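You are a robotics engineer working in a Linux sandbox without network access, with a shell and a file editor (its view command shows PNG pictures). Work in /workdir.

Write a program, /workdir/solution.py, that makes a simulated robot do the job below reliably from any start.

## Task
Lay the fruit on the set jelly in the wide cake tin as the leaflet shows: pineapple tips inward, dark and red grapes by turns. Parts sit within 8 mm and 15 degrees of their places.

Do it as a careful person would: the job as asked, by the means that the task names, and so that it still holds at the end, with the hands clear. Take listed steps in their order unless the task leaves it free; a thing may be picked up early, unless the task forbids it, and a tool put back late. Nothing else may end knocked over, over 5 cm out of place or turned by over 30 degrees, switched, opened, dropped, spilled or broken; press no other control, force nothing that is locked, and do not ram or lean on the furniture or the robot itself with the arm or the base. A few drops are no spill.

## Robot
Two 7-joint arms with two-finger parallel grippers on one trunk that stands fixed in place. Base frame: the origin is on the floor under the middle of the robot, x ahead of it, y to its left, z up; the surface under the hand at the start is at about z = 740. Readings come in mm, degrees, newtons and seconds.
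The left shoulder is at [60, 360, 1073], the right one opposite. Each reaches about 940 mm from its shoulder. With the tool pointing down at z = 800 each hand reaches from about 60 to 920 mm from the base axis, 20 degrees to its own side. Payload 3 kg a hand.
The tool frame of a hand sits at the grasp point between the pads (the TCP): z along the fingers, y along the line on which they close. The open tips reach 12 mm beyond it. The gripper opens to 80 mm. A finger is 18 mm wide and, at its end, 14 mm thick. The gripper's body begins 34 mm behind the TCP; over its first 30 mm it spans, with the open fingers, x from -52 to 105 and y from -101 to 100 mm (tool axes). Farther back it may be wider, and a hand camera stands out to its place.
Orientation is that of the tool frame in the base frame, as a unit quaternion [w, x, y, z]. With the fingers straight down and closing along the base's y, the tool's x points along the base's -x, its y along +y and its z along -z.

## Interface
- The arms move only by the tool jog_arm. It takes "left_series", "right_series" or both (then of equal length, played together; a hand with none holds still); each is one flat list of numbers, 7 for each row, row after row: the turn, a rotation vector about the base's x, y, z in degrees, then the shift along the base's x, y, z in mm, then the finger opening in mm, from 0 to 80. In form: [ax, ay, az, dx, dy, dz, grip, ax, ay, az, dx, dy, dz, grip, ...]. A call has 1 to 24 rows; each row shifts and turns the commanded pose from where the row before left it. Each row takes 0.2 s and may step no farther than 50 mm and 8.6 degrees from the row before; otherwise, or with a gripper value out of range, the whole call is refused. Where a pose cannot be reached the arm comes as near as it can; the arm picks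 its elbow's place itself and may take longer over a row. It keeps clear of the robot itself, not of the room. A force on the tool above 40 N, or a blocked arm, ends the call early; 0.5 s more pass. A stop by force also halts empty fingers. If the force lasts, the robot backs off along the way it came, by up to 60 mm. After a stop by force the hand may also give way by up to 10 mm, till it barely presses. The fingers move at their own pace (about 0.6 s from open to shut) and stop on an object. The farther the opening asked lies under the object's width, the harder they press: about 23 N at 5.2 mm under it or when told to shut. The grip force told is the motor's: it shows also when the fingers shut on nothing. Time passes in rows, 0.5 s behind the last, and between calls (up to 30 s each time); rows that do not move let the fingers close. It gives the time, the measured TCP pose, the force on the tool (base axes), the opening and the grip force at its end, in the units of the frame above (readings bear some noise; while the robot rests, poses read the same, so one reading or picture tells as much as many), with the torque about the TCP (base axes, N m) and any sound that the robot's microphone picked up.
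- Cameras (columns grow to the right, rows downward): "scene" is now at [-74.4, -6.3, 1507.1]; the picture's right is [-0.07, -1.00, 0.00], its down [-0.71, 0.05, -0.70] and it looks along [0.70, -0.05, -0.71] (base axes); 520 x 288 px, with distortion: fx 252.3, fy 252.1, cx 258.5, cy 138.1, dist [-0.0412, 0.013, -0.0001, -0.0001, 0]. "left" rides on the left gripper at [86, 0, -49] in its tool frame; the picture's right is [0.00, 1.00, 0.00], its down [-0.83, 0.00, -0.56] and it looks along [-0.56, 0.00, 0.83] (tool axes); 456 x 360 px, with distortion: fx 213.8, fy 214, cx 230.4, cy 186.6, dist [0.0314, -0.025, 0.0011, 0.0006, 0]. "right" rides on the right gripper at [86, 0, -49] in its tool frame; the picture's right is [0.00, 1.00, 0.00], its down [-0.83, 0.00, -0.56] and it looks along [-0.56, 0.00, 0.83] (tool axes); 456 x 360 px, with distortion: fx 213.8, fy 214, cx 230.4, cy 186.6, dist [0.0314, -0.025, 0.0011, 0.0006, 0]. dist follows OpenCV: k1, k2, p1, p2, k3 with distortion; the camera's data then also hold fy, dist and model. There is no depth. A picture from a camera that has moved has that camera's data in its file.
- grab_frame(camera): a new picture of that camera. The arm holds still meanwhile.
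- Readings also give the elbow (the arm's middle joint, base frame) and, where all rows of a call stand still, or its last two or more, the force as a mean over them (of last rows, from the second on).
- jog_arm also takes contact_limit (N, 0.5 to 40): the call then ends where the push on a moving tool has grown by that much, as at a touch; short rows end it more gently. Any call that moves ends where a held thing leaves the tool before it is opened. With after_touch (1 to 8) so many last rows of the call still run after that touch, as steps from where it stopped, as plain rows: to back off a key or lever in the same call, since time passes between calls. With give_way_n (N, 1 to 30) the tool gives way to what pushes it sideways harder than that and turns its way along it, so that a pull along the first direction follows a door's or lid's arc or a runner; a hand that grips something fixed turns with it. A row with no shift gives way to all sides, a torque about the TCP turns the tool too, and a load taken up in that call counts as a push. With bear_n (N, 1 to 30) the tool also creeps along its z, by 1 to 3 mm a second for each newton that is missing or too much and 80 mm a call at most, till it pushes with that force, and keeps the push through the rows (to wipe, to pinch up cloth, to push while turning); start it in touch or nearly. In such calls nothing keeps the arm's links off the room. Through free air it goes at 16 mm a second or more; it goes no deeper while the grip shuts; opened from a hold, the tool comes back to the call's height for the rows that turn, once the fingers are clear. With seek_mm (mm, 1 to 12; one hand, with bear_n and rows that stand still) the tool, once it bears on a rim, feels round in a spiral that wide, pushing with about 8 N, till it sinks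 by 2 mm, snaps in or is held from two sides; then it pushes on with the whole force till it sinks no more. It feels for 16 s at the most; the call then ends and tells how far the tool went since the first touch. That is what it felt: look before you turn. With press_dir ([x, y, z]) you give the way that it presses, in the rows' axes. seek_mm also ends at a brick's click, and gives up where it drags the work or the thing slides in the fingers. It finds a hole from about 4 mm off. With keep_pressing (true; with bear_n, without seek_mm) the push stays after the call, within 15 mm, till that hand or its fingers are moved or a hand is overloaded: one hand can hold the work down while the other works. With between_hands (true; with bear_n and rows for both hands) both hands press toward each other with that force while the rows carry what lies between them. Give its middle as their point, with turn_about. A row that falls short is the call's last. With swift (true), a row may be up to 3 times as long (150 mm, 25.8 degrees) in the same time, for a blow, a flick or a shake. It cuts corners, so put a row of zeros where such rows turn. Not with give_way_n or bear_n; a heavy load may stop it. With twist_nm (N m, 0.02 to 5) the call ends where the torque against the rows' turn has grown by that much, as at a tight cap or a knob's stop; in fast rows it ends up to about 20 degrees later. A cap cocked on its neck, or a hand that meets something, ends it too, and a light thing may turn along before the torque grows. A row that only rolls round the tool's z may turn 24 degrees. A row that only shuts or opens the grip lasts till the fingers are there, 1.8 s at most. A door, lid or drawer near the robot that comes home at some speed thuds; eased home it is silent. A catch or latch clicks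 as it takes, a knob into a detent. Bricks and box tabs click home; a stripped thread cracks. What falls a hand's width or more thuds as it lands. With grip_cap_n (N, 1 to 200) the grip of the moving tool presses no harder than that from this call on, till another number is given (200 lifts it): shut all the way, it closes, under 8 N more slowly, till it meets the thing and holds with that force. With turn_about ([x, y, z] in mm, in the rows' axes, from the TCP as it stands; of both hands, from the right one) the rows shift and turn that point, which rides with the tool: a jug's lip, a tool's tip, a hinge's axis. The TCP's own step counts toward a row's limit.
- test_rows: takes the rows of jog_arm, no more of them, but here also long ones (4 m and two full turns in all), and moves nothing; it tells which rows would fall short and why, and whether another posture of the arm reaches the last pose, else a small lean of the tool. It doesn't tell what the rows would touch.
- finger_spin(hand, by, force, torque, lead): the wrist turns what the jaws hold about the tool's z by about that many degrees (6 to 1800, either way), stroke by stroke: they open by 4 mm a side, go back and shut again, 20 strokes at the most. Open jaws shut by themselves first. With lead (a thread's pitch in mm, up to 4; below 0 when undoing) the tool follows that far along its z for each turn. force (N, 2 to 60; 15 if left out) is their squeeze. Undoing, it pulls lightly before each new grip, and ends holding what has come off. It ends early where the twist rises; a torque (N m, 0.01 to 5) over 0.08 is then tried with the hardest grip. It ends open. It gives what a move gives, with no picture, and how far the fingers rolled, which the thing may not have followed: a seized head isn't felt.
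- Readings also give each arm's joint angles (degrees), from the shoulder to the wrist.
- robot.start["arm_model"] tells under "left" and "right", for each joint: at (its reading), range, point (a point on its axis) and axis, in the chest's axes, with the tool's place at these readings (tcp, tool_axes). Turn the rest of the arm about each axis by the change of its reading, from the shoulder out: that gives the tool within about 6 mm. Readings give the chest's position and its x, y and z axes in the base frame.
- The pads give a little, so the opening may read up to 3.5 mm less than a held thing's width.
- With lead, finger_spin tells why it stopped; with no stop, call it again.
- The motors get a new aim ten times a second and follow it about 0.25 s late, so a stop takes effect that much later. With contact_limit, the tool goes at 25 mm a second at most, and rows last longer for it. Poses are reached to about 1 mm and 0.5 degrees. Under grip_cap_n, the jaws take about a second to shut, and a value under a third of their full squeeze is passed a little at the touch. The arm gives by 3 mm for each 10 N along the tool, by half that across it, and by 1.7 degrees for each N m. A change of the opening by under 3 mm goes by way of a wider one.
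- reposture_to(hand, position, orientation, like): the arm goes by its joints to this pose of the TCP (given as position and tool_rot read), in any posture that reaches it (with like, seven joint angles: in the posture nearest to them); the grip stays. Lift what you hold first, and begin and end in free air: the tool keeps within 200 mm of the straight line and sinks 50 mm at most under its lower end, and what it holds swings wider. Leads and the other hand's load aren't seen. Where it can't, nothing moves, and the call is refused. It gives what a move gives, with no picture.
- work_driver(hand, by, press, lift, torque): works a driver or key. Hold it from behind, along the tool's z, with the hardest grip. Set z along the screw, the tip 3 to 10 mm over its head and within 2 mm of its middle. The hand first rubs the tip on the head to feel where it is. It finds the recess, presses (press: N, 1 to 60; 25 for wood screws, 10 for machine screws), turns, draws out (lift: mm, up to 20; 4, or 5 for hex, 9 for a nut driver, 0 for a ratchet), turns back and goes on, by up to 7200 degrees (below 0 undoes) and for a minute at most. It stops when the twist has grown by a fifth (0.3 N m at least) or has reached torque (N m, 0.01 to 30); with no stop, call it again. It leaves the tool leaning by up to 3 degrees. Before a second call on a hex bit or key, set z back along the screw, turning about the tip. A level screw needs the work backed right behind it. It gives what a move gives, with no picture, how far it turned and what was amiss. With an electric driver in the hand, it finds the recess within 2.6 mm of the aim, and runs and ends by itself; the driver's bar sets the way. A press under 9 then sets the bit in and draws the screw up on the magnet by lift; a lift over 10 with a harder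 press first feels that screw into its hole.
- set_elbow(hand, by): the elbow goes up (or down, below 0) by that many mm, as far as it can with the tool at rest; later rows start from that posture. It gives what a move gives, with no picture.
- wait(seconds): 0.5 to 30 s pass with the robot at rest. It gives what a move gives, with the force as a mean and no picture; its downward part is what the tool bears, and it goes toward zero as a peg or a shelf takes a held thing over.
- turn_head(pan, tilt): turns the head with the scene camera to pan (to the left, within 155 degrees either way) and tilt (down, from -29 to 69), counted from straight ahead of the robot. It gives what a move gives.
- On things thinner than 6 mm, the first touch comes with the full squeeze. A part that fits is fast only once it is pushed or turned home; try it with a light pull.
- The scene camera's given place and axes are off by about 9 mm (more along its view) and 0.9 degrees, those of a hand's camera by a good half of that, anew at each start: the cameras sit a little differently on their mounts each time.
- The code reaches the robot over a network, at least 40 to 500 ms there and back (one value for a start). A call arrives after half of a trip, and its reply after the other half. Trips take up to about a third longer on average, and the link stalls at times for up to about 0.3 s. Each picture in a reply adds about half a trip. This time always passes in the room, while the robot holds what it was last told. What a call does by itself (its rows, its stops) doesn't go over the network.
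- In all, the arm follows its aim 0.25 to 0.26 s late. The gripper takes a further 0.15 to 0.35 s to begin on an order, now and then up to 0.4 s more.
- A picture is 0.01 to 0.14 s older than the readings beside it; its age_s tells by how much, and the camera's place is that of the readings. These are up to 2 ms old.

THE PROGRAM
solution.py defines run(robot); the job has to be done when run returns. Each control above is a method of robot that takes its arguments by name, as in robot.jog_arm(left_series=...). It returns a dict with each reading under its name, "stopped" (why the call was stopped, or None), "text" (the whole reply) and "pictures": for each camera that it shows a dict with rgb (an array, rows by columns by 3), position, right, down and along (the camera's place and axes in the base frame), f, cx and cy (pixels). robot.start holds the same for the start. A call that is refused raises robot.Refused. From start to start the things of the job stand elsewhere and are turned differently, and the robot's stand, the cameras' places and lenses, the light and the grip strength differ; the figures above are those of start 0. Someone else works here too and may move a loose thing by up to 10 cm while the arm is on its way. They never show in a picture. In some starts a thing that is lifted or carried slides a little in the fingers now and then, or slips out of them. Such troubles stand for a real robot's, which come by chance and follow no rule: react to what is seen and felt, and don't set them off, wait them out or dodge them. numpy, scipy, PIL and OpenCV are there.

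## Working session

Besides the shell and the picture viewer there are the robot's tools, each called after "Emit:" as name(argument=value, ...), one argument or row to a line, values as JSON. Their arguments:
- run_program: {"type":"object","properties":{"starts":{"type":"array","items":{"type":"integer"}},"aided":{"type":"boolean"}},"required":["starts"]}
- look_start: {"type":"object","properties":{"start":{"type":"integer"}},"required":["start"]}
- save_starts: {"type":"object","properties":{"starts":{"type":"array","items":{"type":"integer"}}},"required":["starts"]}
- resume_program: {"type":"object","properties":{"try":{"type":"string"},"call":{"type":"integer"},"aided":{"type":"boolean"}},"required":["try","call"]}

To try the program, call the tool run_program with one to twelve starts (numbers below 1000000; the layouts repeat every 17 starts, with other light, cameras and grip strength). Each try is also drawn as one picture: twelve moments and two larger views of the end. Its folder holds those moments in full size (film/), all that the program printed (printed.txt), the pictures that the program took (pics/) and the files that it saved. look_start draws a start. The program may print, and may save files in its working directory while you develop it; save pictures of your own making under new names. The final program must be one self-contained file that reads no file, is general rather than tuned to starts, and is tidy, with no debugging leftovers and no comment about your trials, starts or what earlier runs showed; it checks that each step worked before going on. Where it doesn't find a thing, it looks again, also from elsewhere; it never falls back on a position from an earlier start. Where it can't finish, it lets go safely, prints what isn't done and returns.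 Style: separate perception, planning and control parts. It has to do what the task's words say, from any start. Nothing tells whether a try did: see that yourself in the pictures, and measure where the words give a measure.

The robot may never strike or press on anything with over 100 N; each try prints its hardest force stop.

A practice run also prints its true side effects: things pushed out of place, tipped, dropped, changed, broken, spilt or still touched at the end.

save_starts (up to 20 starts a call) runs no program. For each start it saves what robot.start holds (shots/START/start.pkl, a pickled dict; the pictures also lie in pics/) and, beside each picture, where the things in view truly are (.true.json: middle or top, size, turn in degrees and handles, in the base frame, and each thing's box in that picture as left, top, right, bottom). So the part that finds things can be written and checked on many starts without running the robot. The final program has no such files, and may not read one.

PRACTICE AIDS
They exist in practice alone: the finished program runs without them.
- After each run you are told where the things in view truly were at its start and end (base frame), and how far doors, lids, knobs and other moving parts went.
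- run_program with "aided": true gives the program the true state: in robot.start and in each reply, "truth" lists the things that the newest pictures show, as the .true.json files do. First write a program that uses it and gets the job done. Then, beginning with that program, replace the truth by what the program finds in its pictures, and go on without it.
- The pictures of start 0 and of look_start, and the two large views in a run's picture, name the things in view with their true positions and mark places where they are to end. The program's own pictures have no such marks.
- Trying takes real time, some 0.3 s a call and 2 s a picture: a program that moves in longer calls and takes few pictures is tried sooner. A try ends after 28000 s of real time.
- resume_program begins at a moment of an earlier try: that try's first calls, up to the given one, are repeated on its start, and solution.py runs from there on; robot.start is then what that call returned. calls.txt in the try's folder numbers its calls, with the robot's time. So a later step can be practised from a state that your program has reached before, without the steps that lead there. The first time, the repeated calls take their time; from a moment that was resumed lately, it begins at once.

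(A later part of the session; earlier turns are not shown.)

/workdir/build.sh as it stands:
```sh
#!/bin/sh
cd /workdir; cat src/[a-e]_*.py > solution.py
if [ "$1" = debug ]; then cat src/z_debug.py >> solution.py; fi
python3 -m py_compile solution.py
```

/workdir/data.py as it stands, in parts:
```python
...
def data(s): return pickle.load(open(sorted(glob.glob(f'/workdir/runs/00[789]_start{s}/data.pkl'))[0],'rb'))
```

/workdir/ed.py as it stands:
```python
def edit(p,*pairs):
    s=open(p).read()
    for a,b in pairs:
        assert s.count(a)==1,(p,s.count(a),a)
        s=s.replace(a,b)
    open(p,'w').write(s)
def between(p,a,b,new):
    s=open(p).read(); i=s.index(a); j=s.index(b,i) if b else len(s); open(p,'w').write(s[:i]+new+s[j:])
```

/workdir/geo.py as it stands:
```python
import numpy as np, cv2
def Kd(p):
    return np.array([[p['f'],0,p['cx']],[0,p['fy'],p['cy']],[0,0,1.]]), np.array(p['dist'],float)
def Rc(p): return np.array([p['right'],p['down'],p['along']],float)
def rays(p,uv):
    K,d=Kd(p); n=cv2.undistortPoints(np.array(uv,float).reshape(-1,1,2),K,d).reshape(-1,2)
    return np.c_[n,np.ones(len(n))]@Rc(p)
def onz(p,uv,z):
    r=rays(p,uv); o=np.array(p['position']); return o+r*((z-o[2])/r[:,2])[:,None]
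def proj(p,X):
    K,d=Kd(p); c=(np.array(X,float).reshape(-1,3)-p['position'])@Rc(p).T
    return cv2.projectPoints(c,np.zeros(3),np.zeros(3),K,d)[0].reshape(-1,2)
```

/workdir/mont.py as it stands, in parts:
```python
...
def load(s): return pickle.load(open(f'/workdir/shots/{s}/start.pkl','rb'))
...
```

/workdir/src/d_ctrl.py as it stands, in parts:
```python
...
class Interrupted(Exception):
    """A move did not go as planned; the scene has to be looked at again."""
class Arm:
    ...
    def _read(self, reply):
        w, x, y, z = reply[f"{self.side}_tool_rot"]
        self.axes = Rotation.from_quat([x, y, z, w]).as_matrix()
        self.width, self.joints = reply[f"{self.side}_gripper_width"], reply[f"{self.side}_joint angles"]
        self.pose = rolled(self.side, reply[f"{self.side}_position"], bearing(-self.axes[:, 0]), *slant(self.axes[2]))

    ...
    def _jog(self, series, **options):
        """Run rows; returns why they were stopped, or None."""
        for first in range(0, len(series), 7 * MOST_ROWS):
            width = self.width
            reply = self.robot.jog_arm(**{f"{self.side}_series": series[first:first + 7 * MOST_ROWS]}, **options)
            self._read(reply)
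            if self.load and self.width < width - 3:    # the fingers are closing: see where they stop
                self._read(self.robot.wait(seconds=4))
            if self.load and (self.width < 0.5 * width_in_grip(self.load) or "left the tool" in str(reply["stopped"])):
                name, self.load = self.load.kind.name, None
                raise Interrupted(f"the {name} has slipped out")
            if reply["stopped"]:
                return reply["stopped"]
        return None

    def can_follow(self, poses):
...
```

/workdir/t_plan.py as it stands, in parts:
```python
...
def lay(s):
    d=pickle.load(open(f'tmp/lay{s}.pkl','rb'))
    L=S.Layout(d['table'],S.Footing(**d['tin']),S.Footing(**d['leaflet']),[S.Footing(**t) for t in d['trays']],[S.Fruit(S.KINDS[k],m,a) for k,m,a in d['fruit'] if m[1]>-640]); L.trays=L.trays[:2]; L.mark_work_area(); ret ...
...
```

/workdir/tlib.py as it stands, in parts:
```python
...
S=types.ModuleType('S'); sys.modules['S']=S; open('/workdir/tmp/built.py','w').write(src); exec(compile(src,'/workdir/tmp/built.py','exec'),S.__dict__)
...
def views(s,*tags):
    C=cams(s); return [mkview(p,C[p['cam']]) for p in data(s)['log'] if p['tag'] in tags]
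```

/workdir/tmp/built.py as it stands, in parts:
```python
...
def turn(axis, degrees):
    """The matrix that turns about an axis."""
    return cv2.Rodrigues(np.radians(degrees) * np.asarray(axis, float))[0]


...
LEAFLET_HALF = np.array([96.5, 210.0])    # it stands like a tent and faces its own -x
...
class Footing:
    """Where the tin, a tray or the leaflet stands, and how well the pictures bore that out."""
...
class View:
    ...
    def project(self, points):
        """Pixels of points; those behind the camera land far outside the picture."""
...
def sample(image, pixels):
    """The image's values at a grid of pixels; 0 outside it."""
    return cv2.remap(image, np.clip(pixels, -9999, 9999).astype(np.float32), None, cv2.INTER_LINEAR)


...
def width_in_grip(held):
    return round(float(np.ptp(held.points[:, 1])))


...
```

```bash
cd /workdir && awk -F'[][]' '{n=$2+0} n>=105 && n<=118 || n>=383 && n<=396' runs/023_start44/log.txt | cut -c1-220; echo; awk -F'[][]' '{n=$2+0} n>=170 && n<=200' runs/023_start37/log.txt | grep -v " jog " | cut -c1-220
```

```text
[ 105   189.6]    jog left 13 [684.8, 256.2, 769.2] w 26.3 F [-1.0, 0.1, 1.0] STOP stopped in row 10 (left hand): touch
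[ 106   191.5]    jog left 4 [684.9, 256.1, 769.2] w 40.9 F [0.6, 0.3, 0.2] 
[ 106   191.5] < set_down pineapple[684.8, 256.2, 763.1] yaw 60 tilt 0 s0.00
[ 107   193.0]    jog left 4 [684.7, 256.6, 829.9] w 40.9 F [-0.3, -0.5, 0.3] 
[ 108   193.0]    TRUTH pineapple wedge (685.0, 257.0, 763.0) 60.0 0
[ 108   193.0]    confirm True pineapple[684.8, 256.2, 763.1] yaw 60 tilt 0 s0.00 -> pineapple[685.8, 257.3, 763.1] yaw 61 tilt 0 s0.83
[ 108   193.0] < deliver pineapple[685.8, 257.3, 763.1] yaw 61 tilt 0 s0.83
[ 108   193.0] LAID pineapple[685.8, 257.3, 763.1] yaw 61 tilt 0 s0.83 want Place([684.5, 256.0, 755.6] 60) misfit 0.24
[ 108   193.0] > move_one [pineapple[904.1, 468.1, 747.1] yaw -169 tilt 0 s0.93, pineapple[655.5, 485.5, 751.1] yaw 67 tilt 0 s0.85, pineapple[447.5, 339.0, 747.1] yaw 75 tilt 0 s0.84 ..5]
[ 110   193.0] < choose_move [Grip(left pineapple[655.5, 485.5, 751.1] yaw 67 tilt 0 s0.85 P[655.5, 485.5, 758.1] y-113 l0 b0 open 45.0 stop False), Release(Place([609.5, 256.0, 755.6] 120) P[609.5, 256.0, 770.1] y-60 l0
[ 110   193.0] > approach Grip(left pineapple[655.5, 485.5, 751.1] yaw 67 tilt 0 s0.85 P[655.5, 485.5, 758.1] y-113 l0 b0 open 45.0 stop False) [Place([684.5, 126.0, 755.6] -60), Place([722.0, 191.0, 755.6] 0), Place([60
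[ 111   196.1]    jog left 8 [654.9, 483.6, 828.9] w 45.1 F [-0.2, -0.4, -0.8] 
[ 112   196.1]    confirm False pineapple[655.5, 485.5, 751.1] yaw 67 tilt 0 s0.85 -> pineapple[655.5, 485.5, 751.1] yaw 67 tilt 0 s0.85
[ 112   196.1] ! approach the pineapple wedge does not show as expected
[ 112   196.1] ! move_one the pineapple wedge does not show as expected
[ 112   196.1] > study [654.9, 483.6, 828.9]
[ 114   197.8]    jog left 3 [662.3, 494.9, 847.9] w 79.9 F [0.1, 1.1, -0.1] 
[ 117   202.5]    jog left 17 [643.1, 483.8, 847.3] w 79.9 F [-0.5, 1.0, -1.0] 
[ 383   653.1]    jog left 3 [647.7, 121.2, 829.5] w 32.5 F [0.5, 0.4, -0.9] 
[ 384   653.1]    TRUTH dark grape half (647.0, 120.0, 776.0) 83.0 0
[ 384   653.1]    confirm True dark[647.6, 119.6, 775.6] yaw -0 tilt 0 s0.00 -> dark[647.6, 119.9, 775.6] yaw -0 tilt 0 s0.98
[ 384   653.1] < deliver dark[647.6, 119.9, 775.6] yaw -0 tilt 0 s0.98
[ 384   653.1] LAID dark[647.6, 119.9, 775.6] yaw -0 tilt 0 s0.98 want Place([647.3, 119.3, 767.6] -90) misfit 0.08
[ 384   653.1] > move_one [dark[882.1, 638.4, 747.6] yaw 0 tilt 0 s0.98, dark[867.6, 596.1, 747.6] yaw 0 tilt 0 s0.98]
[ 386   653.1] < choose_move [Grip(left dark[867.6, 596.1, 747.6] yaw 0 tilt 0 s0.98 P[867.6, 596.1, 756.9] y-150 l30 b0 open 37.0 stop False), Release(Place([584.9, 227.3, 767.6] 150) P[584.9, 227.3, 784.9] y-150 l30 b-
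[ 386   653.1] > approach Grip(left dark[867.6, 596.1, 747.6] yaw 0 tilt 0 s0.98 P[867.6, 596.1, 756.9] y-150 l30 b0 open 37.0 stop False) [Place([709.7, 227.3, 767.6] 30), Place([584.9, 227.3, 767.6] 150)] [False, True]
[ 387   658.0]    jog left 15 [867.2, 595.5, 830.1] w 36.6 F [0.7, -0.6, 0.4] 
[ 388   658.0]    confirm True dark[867.6, 596.1, 747.6] yaw 0 tilt 0 s0.98 -> dark[868.0, 595.6, 747.6] yaw 0 tilt 0 s0.97
[ 388   658.0]    confirm True dark[882.1, 638.4, 747.6] yaw 0 tilt 0 s0.98 -> dark[882.4, 638.2, 747.6] yaw 0 tilt 0 s0.99
[ 390   658.0] < choose_move [Grip(left dark[868.0, 595.6, 747.6] yaw 0 tilt 0 s0.97 P[868.0, 595.6, 756.9] y-150 l30 b0 open 37.0 stop False), Release(Place([584.9, 227.3, 767.6] 150) P[584.9, 227.3, 784.9] y-150 l30 b-
[ 390   658.0] < approach [Grip(left dark[868.0, 595.6, 747.6] yaw 0 tilt 0 s0.97 P[868.0, 595.6, 756.9] y-150 l30 b0 open 37.0 stop False), Release(Place([584.9, 227.3, 767.6] 150) P[584.9, 227.3, 784.9] y-150 l30 b-0 o
[ 390   658.0] > take Grip(left dark[868.0, 595.6, 747.6] yaw 0 tilt 0 s0.97 P[868.0, 595.6, 756.9] y-150 l30 b0 open 37.0 stop False)
[ 391   662.9]    jog left 6 [868.2, 595.9, 756.7] w 36.6 F [-0.8, -0.9, 0.1] 
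[ 392   668.6]    jog left 4 [868.2, 596.0, 756.6] w 0.0 F [0.3, -0.5, 0.0] 
[ 392   668.6] ! take the fingers did not get the dark grape half
[ 392   668.6] ! move_one the fingers did not get the dark grape half
[ 393   670.3]    jog left 4 [868.2, 595.9, 756.6] w 7.8 F [0.3, 0.6, 0.0] 
[ 394   672.0]    jog left 4 [867.8, 593.9, 829.1] w 7.8 F [-0.4, -0.3, 0.3] 
[ 394   672.0] > study [868.2, 596.0, 756.6]
[ 396   673.8]    jog left 4 [840.6, 587.2, 840.4] w 80.0 F [-0.2, 0.9, 0.2] 

[ 170   319.4] < set_down pineapple[612.0, 375.3, 763.7] yaw 120 tilt 0 s0.00
[ 172   321.1]    TRUTH pineapple wedge (613.0, 375.0, 763.0) 121.0 0
[ 172   321.1]    confirm True pineapple[612.0, 375.3, 763.7] yaw 120 tilt 0 s0.00 -> pineapple[612.5, 375.1, 763.7] yaw 121 tilt 0 s0.90
[ 172   321.1] < deliver pineapple[612.5, 375.1, 763.7] yaw 121 tilt 0 s0.90
[ 172   321.1] LAID pineapple[612.5, 375.1, 763.7] yaw 121 tilt 0 s0.90 want Place([612.3, 374.7, 756.2] 120) misfit 0.10
[ 172   321.1] > move_one [pineapple[655.6, 741.0, 747.7] yaw -29 tilt 0 s0.90, pineapple[619.2, 566.7, 751.7] yaw -5 tilt 0 s0.82]
[ 174   321.1] < choose_move [Grip(left pineapple[655.6, 741.0, 747.7] yaw -29 tilt 0 s0.90 P[655.6, 741.0, 754.7] y-29 l0 b0 open 45.0 stop False), Release(Place([724.8, 309.7, 756.2] 0) P[724.8, 309.7, 770.7] y-0 l0 b-
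[ 174   321.1] > approach Grip(left pineapple[655.6, 741.0, 747.7] yaw -29 tilt 0 s0.90 P[655.6, 741.0, 754.7] y-29 l0 b0 open 45.0 stop False) [Place([687.3, 244.7, 756.2] -60), Place([724.8, 309.7, 756.2] 0)] [False, T
[ 176   325.2]    confirm False pineapple[655.6, 741.0, 747.7] yaw -29 tilt 0 s0.90 -> pineapple[655.6, 741.0, 747.7] yaw -29 tilt 0 s0.90
[ 176   325.2] ! approach the pineapple wedge does not show as expected
[ 176   325.2] ! move_one the pineapple wedge does not show as expected
[ 176   325.2] > study [655.2, 743.0, 828.4]
[ 185   339.0] REVIEW 3 [655.2, 743.0, 748.2] tin Footing([649.8, 309.7] 0.0 s0.29) cpu 0.1
[ 185   339.0]       dark[720.6, 735.8, 748.2] yaw 0 tilt 0 s0.93
[ 185   339.0]       pineapple[655.3, 741.2, 747.7] yaw -28 tilt 0 s0.76
[ 185   339.0] > move_one [pineapple[619.2, 566.7, 751.7] yaw -5 tilt 0 s0.82, pineapple[655.3, 741.2, 747.7] yaw -28 tilt 0 s0.76]
[ 187   339.0] < choose_move [Grip(left pineapple[619.2, 566.7, 751.7] yaw -5 tilt 0 s0.82 P[619.2, 566.7, 758.7] y-5 l0 b0 open 45.0 stop False), Release(Place([724.8, 309.7, 756.2] 0) P[724.8, 309.7, 770.7] y0 l0 b-0 o
[ 187   339.0] > approach Grip(left pineapple[619.2, 566.7, 751.7] yaw -5 tilt 0 s0.82 P[619.2, 566.7, 758.7] y-5 l0 b0 open 45.0 stop False) [Place([687.3, 244.7, 756.2] -60), Place([724.8, 309.7, 756.2] 0)] [False, Tru
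[ 189   345.4]    confirm False pineapple[619.2, 566.7, 751.7] yaw -5 tilt 0 s0.82 -> pineapple[619.2, 566.7, 751.7] yaw -5 tilt 0 s0.82
[ 189   345.4] ! approach the pineapple wedge does not show as expected
[ 189   345.4] ! move_one the pineapple wedge does not show as expected
[ 189   345.4] > study [619.6, 565.6, 828.7]
[ 198   359.3] REVIEW 3 [619.6, 565.6, 752.2] tin Footing([649.8, 309.7] 0.0 s0.29) cpu 1.3
[ 198   359.3]       dark[569.6, 595.8, 752.2] yaw 0 tilt 0 s0.93
[ 198   359.3]       pineapple[619.3, 566.0, 751.7] yaw -8 tilt 0 s0.65
[ 198   359.3] > move_one [pineapple[655.3, 741.2, 747.7] yaw -28 tilt 0 s0.76, pineapple[619.3, 566.0, 751.7] yaw -8 tilt 0 s0.65]
[ 200   359.3] < choose_move [Grip(left pineapple[655.3, 741.2, 747.7] yaw -28 tilt 0 s0.76 P[655.3, 741.2, 754.7] y-28 l0 b0 open 45.0 stop False), Release(Place([724.8, 309.7, 756.2] 0) P[724.8, 309.7, 770.7] y-0 l0 b-
[ 200   359.3] > approach Grip(left pineapple[655.3, 741.2, 747.7] yaw -28 tilt 0 s0.76 P[655.3, 741.2, 754.7] y-28 l0 b0 open 45.0 stop False) [Place([687.3, 244.7, 756.2] -60), Place([724.8, 309.7, 756.2] 0)] [False, T
```

```bash
cd /workdir && awk -F'[][]' '{n=$2+0} n>=392 && n<=430' runs/023_start44/log.txt | grep -v " jog " | cut -c1-200 | head -30; python3 - <<'E'
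import pickle,glob
for d in sorted(glob.glob('/workdir/runs/023*')):
    s,t=pickle.load(open(d+'/tape.pkl','rb'))
    for i,(n,k,r) in enumerate(t):
        if n=='wait': print(d[-2:],i,t[i-1][2]['left_gripper_width'],t[i-1][2]['right_gripper_width'],'->',r['left_gripper_width'],r['right_gripper_width'], [l for l in (t[i-1][2]['text']+'\n'+r['text']).splitlines() if 'sound' in l or 'heard' in l or 'thud' in l])
E
```

```text
[ 392   668.6] ! take the fingers did not get the dark grape half
[ 392   668.6] ! move_one the fingers did not get the dark grape half
[ 394   672.0] > study [868.2, 596.0, 756.6]
[ 397   673.8]    TRUTH dark grape half (810.0, 650.0, 748.0) 89.0 0
[ 403   682.6] REVIEW 3 [868.2, 596.0, 747.6] tin Footing([647.3, 191.3] 0.0 s0.24) cpu 2.7
[ 403   682.6]       dark[882.4, 638.2, 747.6] yaw 0 tilt 0 s0.96
[ 403   682.6]       dark[810.4, 649.7, 747.6] yaw 0 tilt 0 s0.88
[ 403   682.6] > move_one [dark[882.4, 638.2, 747.6] yaw 0 tilt 0 s0.96, dark[810.4, 649.7, 747.6] yaw 0 tilt 0 s0.88]
[ 405   682.6] < choose_move [Grip(left dark[810.4, 649.7, 747.6] yaw 0 tilt 0 s0.88 P[810.4, 649.7, 755.7] y40 l-12 b0 open 37.0 stop False), Release(Place([584.9, 227.3, 767.6] 150) P[584.9, 227.3, 
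[ 405   682.6] > approach Grip(left dark[810.4, 649.7, 747.6] yaw 0 tilt 0 s0.88 P[810.4, 649.7, 755.7] y40 l-12 b0 open 37.0 stop False) [Place([709.7, 227.3, 767.6] 30), Place([584.9, 227.3, 767.6] 
[ 407   687.6]    confirm True dark[810.4, 649.7, 747.6] yaw 0 tilt 0 s0.88 -> dark[810.4, 649.7, 747.6] yaw 0 tilt 0 s0.88
[ 407   687.6]    confirm True dark[882.4, 638.2, 747.6] yaw 0 tilt 0 s0.96 -> dark[882.4, 638.2, 747.6] yaw 0 tilt 0 s0.96
[ 409   687.6] < choose_move [Grip(left dark[810.4, 649.7, 747.6] yaw 0 tilt 0 s0.88 P[810.4, 649.7, 755.7] y40 l-12 b0 open 37.0 stop False), Release(Place([584.9, 227.3, 767.6] 150) P[584.9, 227.3, 
[ 409   687.6] < approach [Grip(left dark[810.4, 649.7, 747.6] yaw 0 tilt 0 s0.88 P[810.4, 649.7, 755.7] y40 l-12 b0 open 37.0 stop False), Release(Place([584.9, 227.3, 767.6] 150) P[584.9, 227.3, 783
[ 409   687.6] > take Grip(left dark[810.4, 649.7, 747.6] yaw 0 tilt 0 s0.88 P[810.4, 649.7, 755.7] y40 l-12 b0 open 37.0 stop False)
[ 413   698.4] > deliver Release(Place([584.9, 227.3, 767.6] 150) P[584.9, 227.3, 783.7] y40 l-12 b-0 open 33.0) False
[ 415   701.7]    TRUTH dark grape half (585.0, 225.0, 824.0) 89.0 3
[ 415   701.7] > set_down Release(Place([584.9, 227.3, 767.6] 150) P[584.9, 227.3, 783.7] y40 l-12 b-0 open 33.0)
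[ 417   707.6] < set_down dark[583.1, 227.4, 775.6] yaw -0 tilt 0 s0.00
[ 419   709.0]    TRUTH dark grape half (582.0, 226.0, 776.0) 88.0 0
[ 419   709.0]    confirm True dark[583.1, 227.4, 775.6] yaw -0 tilt 0 s0.00 -> dark[582.8, 226.5, 775.6] yaw -0 tilt 0 s0.69
[ 419   709.0] < deliver dark[582.8, 226.5, 775.6] yaw -0 tilt 0 s0.69
[ 419   709.0] LAID dark[582.8, 226.5, 775.6] yaw -0 tilt 0 s0.69 want Place([584.9, 227.3, 767.6] 150) misfit 0.28
[ 419   709.0] > move_one [dark[882.4, 638.2, 747.6] yaw 0 tilt 0 s0.96]
[ 421   709.0] < choose_move [Grip(left dark[882.4, 638.2, 747.6] yaw 0 tilt 0 s0.96 P[882.4, 638.2, 756.9] y-160 l30 b0 open 37.0 stop False), Release(Place([709.7, 227.3, 767.6] 30) P[709.7, 227.3, 
[ 421   709.0] > approach Grip(left dark[882.4, 638.2, 747.6] yaw 0 tilt 0 s0.96 P[882.4, 638.2, 756.9] y-160 l30 b0 open 37.0 stop False) [Place([709.7, 227.3, 767.6] 30)] [False, True]
[ 424   718.2]    confirm True dark[882.4, 638.2, 747.6] yaw 0 tilt 0 s0.96 -> dark[882.4, 638.2, 747.6] yaw 0 tilt 0 s0.96
[ 426   718.2] < choose_move [Grip(left dark[882.4, 638.2, 747.6] yaw 0 tilt 0 s0.96 P[882.4, 638.2, 756.9] y-160 l30 b0 open 37.0 stop False), Release(Place([709.7, 227.3, 767.6] 30) P[709.7, 227.3, 
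[ 426   718.2] < approach [Grip(left dark[882.4, 638.2, 747.6] yaw 0 tilt 0 s0.96 P[882.4, 638.2, 756.9] y-160 l30 b0 open 37.0 stop False), Release(Place([709.7, 227.3, 767.6] 30) P[709.7, 227.3, 784
[ 426   718.2] > take Grip(left dark[882.4, 638.2, 747.6] yaw 0 tilt 0 s0.96 P[882.4, 638.2, 756.9] y-160 l30 b0 open 37.0 stop False)
37 208 19.1 79.9 -> 0.2 79.9 []
37 318 24.4 79.9 -> 0.0 79.9 []
37 369 31.1 79.9 -> 0.1 79.9 []
45 105 17.0 79.9 -> 0.0 79.9 []
45 219 16.1 79.9 -> 0.0 79.9 []
45 326 44.5 32.0 -> 44.5 0.1 []
46 133 18.2 80.3 -> 0.3 80.3 []
```

View /workdir/runs/023_start44/pics/554_left.png

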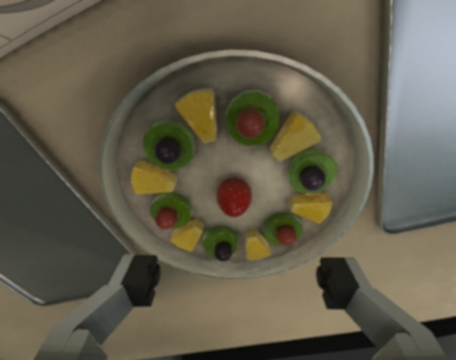

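Emit:
look_start(
  start=45,
)

```text
time: 0.0
left_position: [478.6, 78.9, 1016.1]
left_tool_rot: [0.0, 0.0, 1.0, 0.0]
left_force: [0.2, 0.1, -0.2]
left_wrist_torque: [-0.01, 0.04, -0.01]
left_gripper_width: 79.8
left_grasp_force: 0.1
left_joint angles: [28.8, -3.6, 5.0, 131.4, 0.4, 52.2, 33.6]
left_elbow: [111.3, 323.9, 1394.1]
right_position: [567.8, -377.8, 1018.1]
right_tool_rot: [0.0, 0.0, 1.0, 0.0]
right_force: [0.0, 0.8, -0.5]
right_wrist_torque: [0.03, -0.01, 0.03]
right_gripper_width: 79.9
right_grasp_force: 0.1
right_joint angles: [-2.5, -3.2, 0.4, 130.6, 0.0, 52.5, -2.1]
right_elbow: [122.7, -361.7, 1391.5]
chest position: [0.1, -0.1, 1072.8]
chest axes: [[1.0, 0.0004, 0.0], [-0.0004, 1.0, 0.0], [0.0, 0.0, 1.0]]
head pan, tilt: [5.9, 49.1]
pictures: runs/024_start45/pics/000_scene.png, runs/024_start45/pics/000_right.png, runs/024_start45/pics/000_left.png
```

```bash
cd /workdir && cat leafm.py | head -40; ls tmp | head -100; ls shots | head -30
```

```text
import pickle,cv2,numpy as np
from geo import *
L=pickle.load(open('runs/004_start0/leaf.pkl','rb'))
# approx grape positions in flipped image 3 (idx 3) : dark (1105,154)...
p=L[3]
pts=np.array([[1105,154],[1147,155],[1168,190],[1147,229],[1102,228],[1082,190]],float)-[912,0]
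pts=np.array([455,359])-pts
S=4.0;N=1100
ang=np.radians([120,60,0,-60,-120,180]); dst=np.c_[N/2+S*75*np.cos(ang),N/2-S*75*np.sin(ang)]
def warp(p,H):
    K,d=Kd(p)
    u,v=np.meshgrid(np.arange(N),np.arange(N))
    n=cv2.perspectiveTransform(np.dstack([u,v]).astype(np.float64),np.linalg.inv(H)).reshape(-1,2)
    uv=cv2.projectPoints(np.c_[n,np.ones(len(n))],np.zeros(3),np.zeros(3),K,d)[0].reshape(N,N,2).astype(np.float32)
    return cv2.remap(p['rgb'],uv[...,0],uv[...,1],cv2.INTER_CUBIC)
K,d=Kd(p)
n=cv2.undistortPoints(pts.reshape(-1,1,2),K,d).reshape(-1,2)
H,_=cv2.findHomography(n,dst)
for it in range(4):
    im=warp(p,H).astype(float)
    g=(im[...,1]-im[...,0])/(im.sum(2)+1)
    m=(cv2.GaussianBlur(g,(0,0),3)>0.06).astype(np.uint8)
    cs,_=cv2.findContours(m,cv2.RETR_EXTERNAL,cv2.CHAIN_APPROX_NONE)
    E=[cv2.fitEllipse(c) for c in cs if len(c)>200]
    c=np.array([min(E,key=lambda e:np.hypot(*(np.array(e[0])-q)))[0] for q in dst])
    H2,_=cv2.findHomography(c,dst); H=H2@H
print([np.round(np.array(e[1])/S,1) for e in E], np.round((c-dst)/S,2))
ref=warp(p,H)
acc=[ref.astype(np.float32)]
sift=cv2.SIFT_create()
for q in L[2:11]:
    if q is p: continue
    # init through plane transfer using camera poses
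    Kq,dq=Kd(q)
    k1,d1=sift.detectAndCompute(cv2.resize(cv2.cvtColor(p['rgb'],cv2.COLOR_RGB2GRAY),None,fx=2,fy=2)*2,None);k2,d2=sift.detectAndCompute(cv2.resize(cv2.cvtColor(q['rgb'],cv2.COLOR_RGB2GRAY),None,fx=2,fy=2)*2,None)
    ms=[a for a,b in cv2.BFMatcher().knnMatch(d1,d2,2) if a.distance<0.7*b.distance]
    a=cv2.undistortPoints((np.array([k1[m.queryIdx].pt for m in ms])/2-.25).reshape(-1,1,2),K,d); b=cv2.undistortPoints((np.array([k2[m.trainIdx].pt for m in ms])/2-.25).reshape(-1,1,2),Kq,dq)
    G,_=cv2.findHomography(b,a,cv2.RANSAC,0.004)
    w=warp(q,H@G)
    W=np.eye(3,dtype=np.float32)
a.png
built.py
cam_0_left.pkl
cam_0_right.pkl
cam_10_left.pkl
cam_10_right.pkl
cam_11_left.pkl
cam_11_right.pkl
cam_12_left.pkl
cam_12_right.pkl
cam_13_left.pkl
cam_13_right.pkl
cam_14_left.pkl
cam_14_right.pkl
cam_15_left.pkl
cam_15_right.pkl
cam_16_left.pkl
cam_16_right.pkl
cam_1_left.pkl
cam_1_right.pkl
cam_2_left.pkl
cam_2_right.pkl
cam_3_left.pkl
cam_3_right.pkl
cam_4_left.pkl
cam_4_right.pkl
cam_5_left.pkl
cam_5_right.pkl
cam_6_left.pkl
cam_6_right.pkl
cam_7_left.pkl
cam_7_right.pkl
cam_8_left.pkl
cam_8_right.pkl
cam_9_left.pkl
cam_9_right.pkl
e1.py
lay0.pkl
lay1.pkl
lay10.pkl
lay11.pkl
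lay12.pkl
lay13.pkl
lay14.pkl
lay15.pkl
lay16.pkl
lay2.pkl
lay3.pkl
lay4.pkl
lay5.pkl
lay6.pkl
lay7.pkl
lay8.pkl
lay9.pkl
leaf.npy
m0.png
m12.png
m15.png
m3.png
m6.png
m9.png
o1
o2
p0.txt
p1.txt
s1.txt
s2.txt
0
1
10
11
12
13
14
15
16
2
3
4
5
6
7
8
9
```

```bash
cd /workdir && python3 - <<'E'
import cv2,numpy as np
ims=[cv2.imread(f'runs/024_start45/pics/000_{n}.png') for n in ('scene','left','right')]
print([i.shape for i in ims])
a=cv2.resize(ims[0],None,fx=1280/ims[0].shape[1],fy=1280/ims[0].shape[1],interpolation=cv2.INTER_CUBIC)
b=np.hstack([cv2.resize(i,(640,505),interpolation=cv2.INTER_CUBIC) for i in ims[1:]])
cv2.imwrite('tmp/a.png',np.vstack([a,b]))
E
python3 - <<'E'
import json,glob
for s in range(17):
    for f in glob.glob(f'/workdir/shots/{s}/**/*scene*.true.json',recursive=True):
        d=json.load(open(f)); d=d if isinstance(d,list) else d.get('things',d)
        print(s,[(t['name'][:8],t.get('yaw'),t.get('centre')) for t in d if 'tin' in t['name'] or 'leaf' in t['name']], set(t['name'] for t in d) if s==0 else '')
E
```

```text
[(288, 520, 3), (360, 456, 3), (360, 456, 3)]
0 [('wide cak', -6.0, [636.0, 98.0, 759.0])] {'pineapple wedge', 'wide cake tin', 'kiwi round', 'dark grape half', 'red grape half'}
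1 [('wide cak', -90.0, [635.0, 150.0, 759.0])] 
2 [('wide cak', -87.0, [652.0, 103.0, 759.0])] 
3 [('wide cak', -92.0, [650.0, 310.0, 759.0])] 
4 [('wide cak', -94.0, [640.0, 160.0, 759.0])] 
5 [('wide cak', -87.0, [664.0, 205.0, 759.0])] 
6 [('wide cak', -90.0, [604.0, 57.0, 759.0])] 
7 [('wide cak', -92.0, [641.0, 58.0, 759.0])] 
8 [('wide cak', -90.0, [659.0, 84.0, 759.0])] 
9 [('wide cak', -90.0, [625.0, 88.0, 759.0])] 
10 [('wide cak', -92.0, [647.0, 191.0, 759.0])] 
11 [('wide cak', 93.0, [650.0, 101.0, 759.0])] 
12 [('wide cak', -93.0, [655.0, 194.0, 759.0])] 
13 [('wide cak', -85.0, [698.0, 196.0, 759.0])] 
14 [('wide cak', -89.0, [600.0, 153.0, 759.0])] 
15 [('wide cak', -89.0, [660.0, 210.0, 759.0])] 
16 [('wide cak', -90.0, [628.0, 147.0, 759.0])] 
```

View /workdir/tmp/a.png

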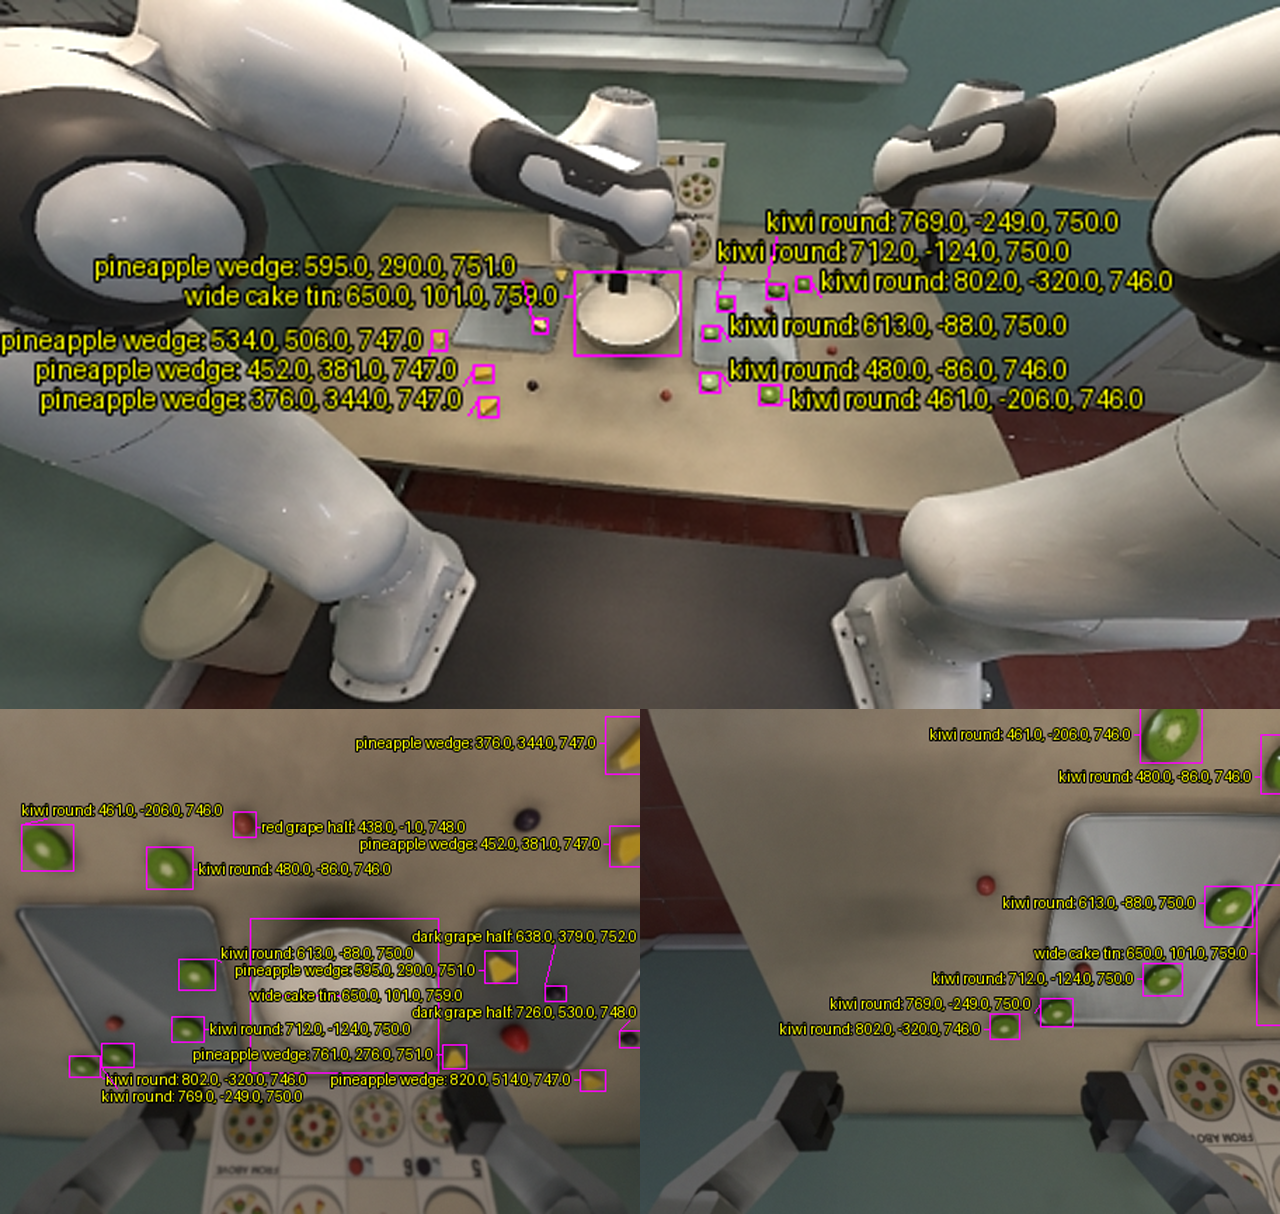

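```bash
cd /workdir && cat tlib.py data.py | head -60; cat > t_leafall.py <<'E'
from tlib import *
import cv2
tiles=[]
for s in range(17):
    d=pickle.load(open(f'tmp/lay{s}.pkl','rb')); F=S.Footing(**d['leaflet'])
    u,v=np.meshgrid(np.linspace(1,-1,420),np.linspace(1,0,300))
    P=np.stack([-S.LEAFLET_HALF[0]+1.5+v*(S.LEAFLET_HALF[0]+S.LEAFLET_RIDGE),u*S.LEAFLET_HALF[1],v*S.LEAFLET_HEIGHT],-1)@S.turn(S.Z_AXIS,F.yaw).T+np.r_[F.middle,d['table']]
    best=np.zeros((300,420)); im=np.zeros((300,420,3))
    for w in views(s):
        px=w.project(P); c=S.sample(w.clear,px)
        q=c*np.sqrt(np.abs(np.linalg.det(np.stack([np.gradient(px,axis=0),np.gradient(px,axis=1)],-1)))).clip(0,2)*(c>0.99)
        rgb=S.sample(np.exp(w.log_rgb-np.median(w.log_rgb,axis=(0,1)).mean()).astype(np.float32),px)
        m=q>best; im[m]=rgb[m]; best[m]=q[m]
    im=(im/np.percentile(im,97)*240).clip(0,255).astype(np.uint8)[...,::-1].copy()
    cv2.putText(im,str(s),(5,20),0,0.7,(0,0,255),2); tiles.append(im)
tiles+=[tiles[0]*0]*3
cv2.imwrite('tmp/a.png',np.vstack([np.hstack(tiles[i*4:i*4+4]) for i in range(5)]))
E
python3 t_leafall.py
```

```text
import importlib.util,sys,glob,types
import numpy as np
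from data import data
src=''.join(open(f).read() for f in sorted(glob.glob('/workdir/src/[a-e]_*.py')))
S=types.ModuleType('S'); sys.modules['S']=S; open('/workdir/tmp/built.py','w').write(src); exec(compile(src,'/workdir/tmp/built.py','exec'),S.__dict__)
from scipy.spatial.transform import Rotation
KN={'pine':S.PINEAPPLE,'kiwi':S.KIWI,'dark':S.DARK_GRAPE,'red ':S.RED_GRAPE,'hull':S.STRAWBERRY}
def mkview(p,cam):
    q=p['quat']; v=S.View(p,cam,np.array(p['tcp']),Rotation.from_quat([*q[1:],q[0]]).as_matrix(),p['width']); v.tag=p.get('tag'); v.p=p; return v
def draw(v,fruits,gamma=0.8):
    import cv2
    im=(255*(v.p['rgb']/255.)**gamma).astype(np.uint8)
    e=cv2.morphologyEx((v.clear>0).astype(np.uint8),cv2.MORPH_GRADIENT,np.ones((2,2)))>0; im[e]=(0,120,255)
    for f in fruits:
        _,px,_=S.silhouette(v,f); cv2.polylines(im,[(px*16).astype(np.int32)],True,(255,0,255),1,cv2.LINE_AA,4)
        cv2.putText(im,f'{f.kind.name[0]}{f.support:.2f}',tuple(int(x) for x in px.min(0)),0,.35,(255,255,255))
    return im
import pickle
def cams(s):
    out={}
    for h in('left','right'):
        c=S.Camera(); vars(c).update(pickle.load(open(f'/workdir/tmp/cam_{s}_{h}.pkl','rb'))); out[h]=c
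    return out
def views(s,*tags):
    C=cams(s); return [mkview(p,C[p['cam']]) for p in data(s)['log'] if p['tag'] in tags]
import pickle,glob
def data(s): return pickle.load(open(sorted(glob.glob(f'/workdir/runs/00[789]_start{s}/data.pkl'))[0],'rb'))/workdir/t_leafall.py:14: RuntimeWarning: invalid value encountered in divide
  im=(im/np.percentile(im,97)*240).clip(0,255).astype(np.uint8)[...,::-1].copy()
/workdir/t_leafall.py:14: RuntimeWarning: invalid value encountered in cast
  im=(im/np.percentile(im,97)*240).clip(0,255).astype(np.uint8)[...,::-1].copy()
```

```bash
cd /workdir && python3 - <<'E'
from data import data
print([p['tag'] for p in data(3)['log']])
E
sed -i "s/for w in views(s):/for w in views(s,*{p['tag'] for p in data(s)['log'] if p['cam']!='scene'}):/" t_leafall.py; python3 t_leafall.py
```

```text
['x', 'scene', 'survey', 'survey', 'survey', 'survey', 'calib', 'calib', 'calib', 'calib', 'calib', 'survey', 'survey', 'survey', 'survey', 'calib', 'calib', 'calib', 'calib', 'calib', 'tin', 'tin']
```

View /workdir/tmp/a.png

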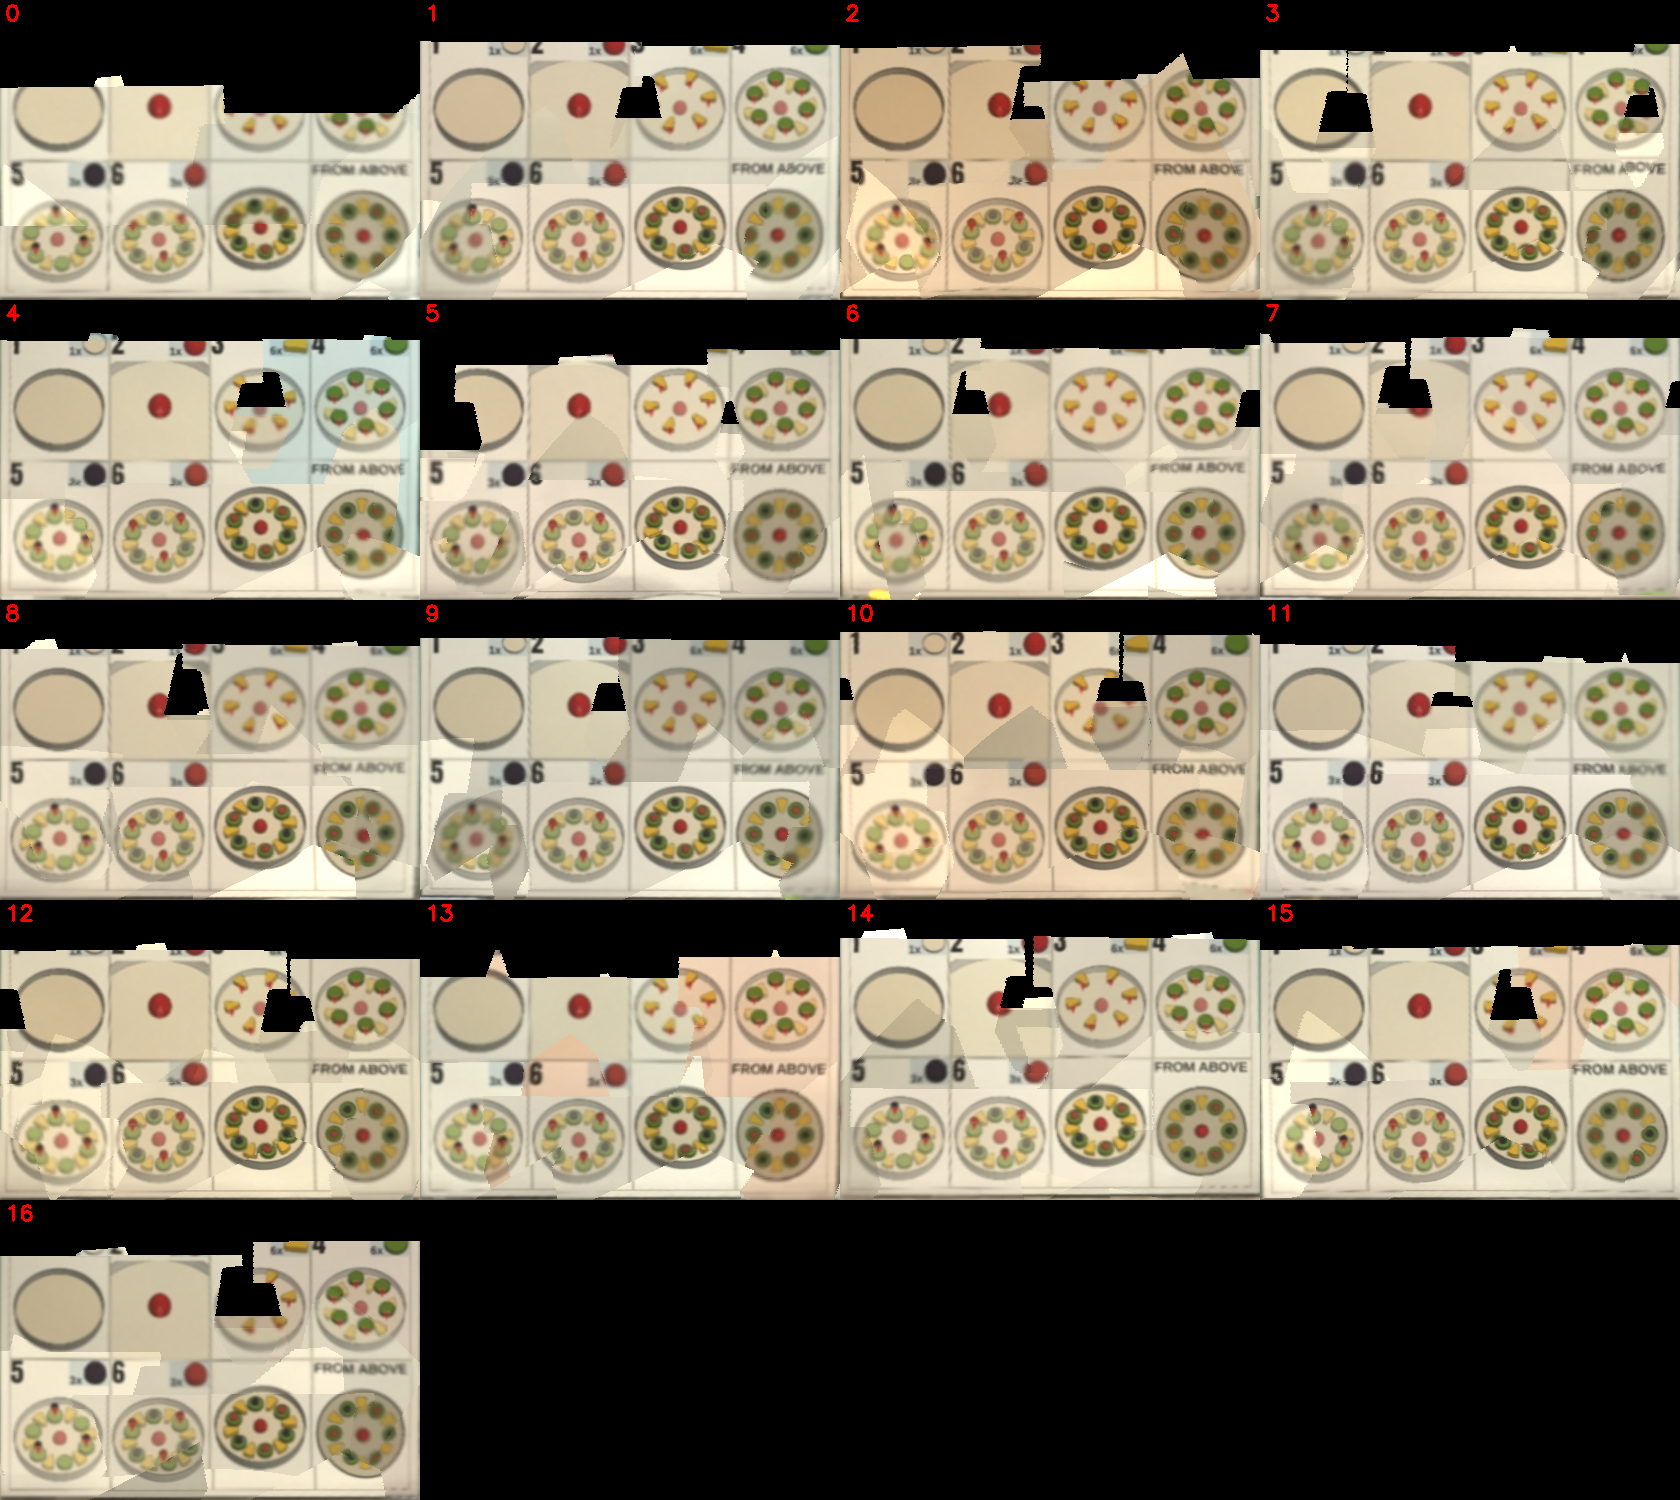

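```bash
cd /workdir && cat > /tmp/e.py <<'E'
from ed import *
edit('src/d_ctrl.py',
('''            if self.load and self.width < width - 3:    # the fingers are closing: see where they stop
                self._read(self.robot.wait(seconds=4))
            if self.load and (self.width < 0.5 * width_in_grip(self.load) or "left the tool" in str(reply["stopped"])):
                name, self.load = self.load.kind.name, None
                raise Interrupted(f"the {name} has slipped out")
            if reply["stopped"]:
                return reply["stopped"]
        return None
''','''            if self.load and (self.width < width - 3 or "left the tool" in str(reply["stopped"])):
                raise self._slip()
            if reply["stopped"]:
                return reply["stopped"]
        return None

    def _slip(self):
        """The fingers have begun to close on their load: where they stop tells what has become of it."""
        self._read(self.robot.wait(seconds=4))
        name = self.load.kind.name
        if self.width > 4:
            return Interrupted(f"the {name} has shifted in the fingers")
        self.load = None
        return Interrupted(f"the {name} has slipped out")
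'''))
E
PYTHONPATH=. python3 /tmp/e.py && ./build.sh debug
```

```text
(no output)
```

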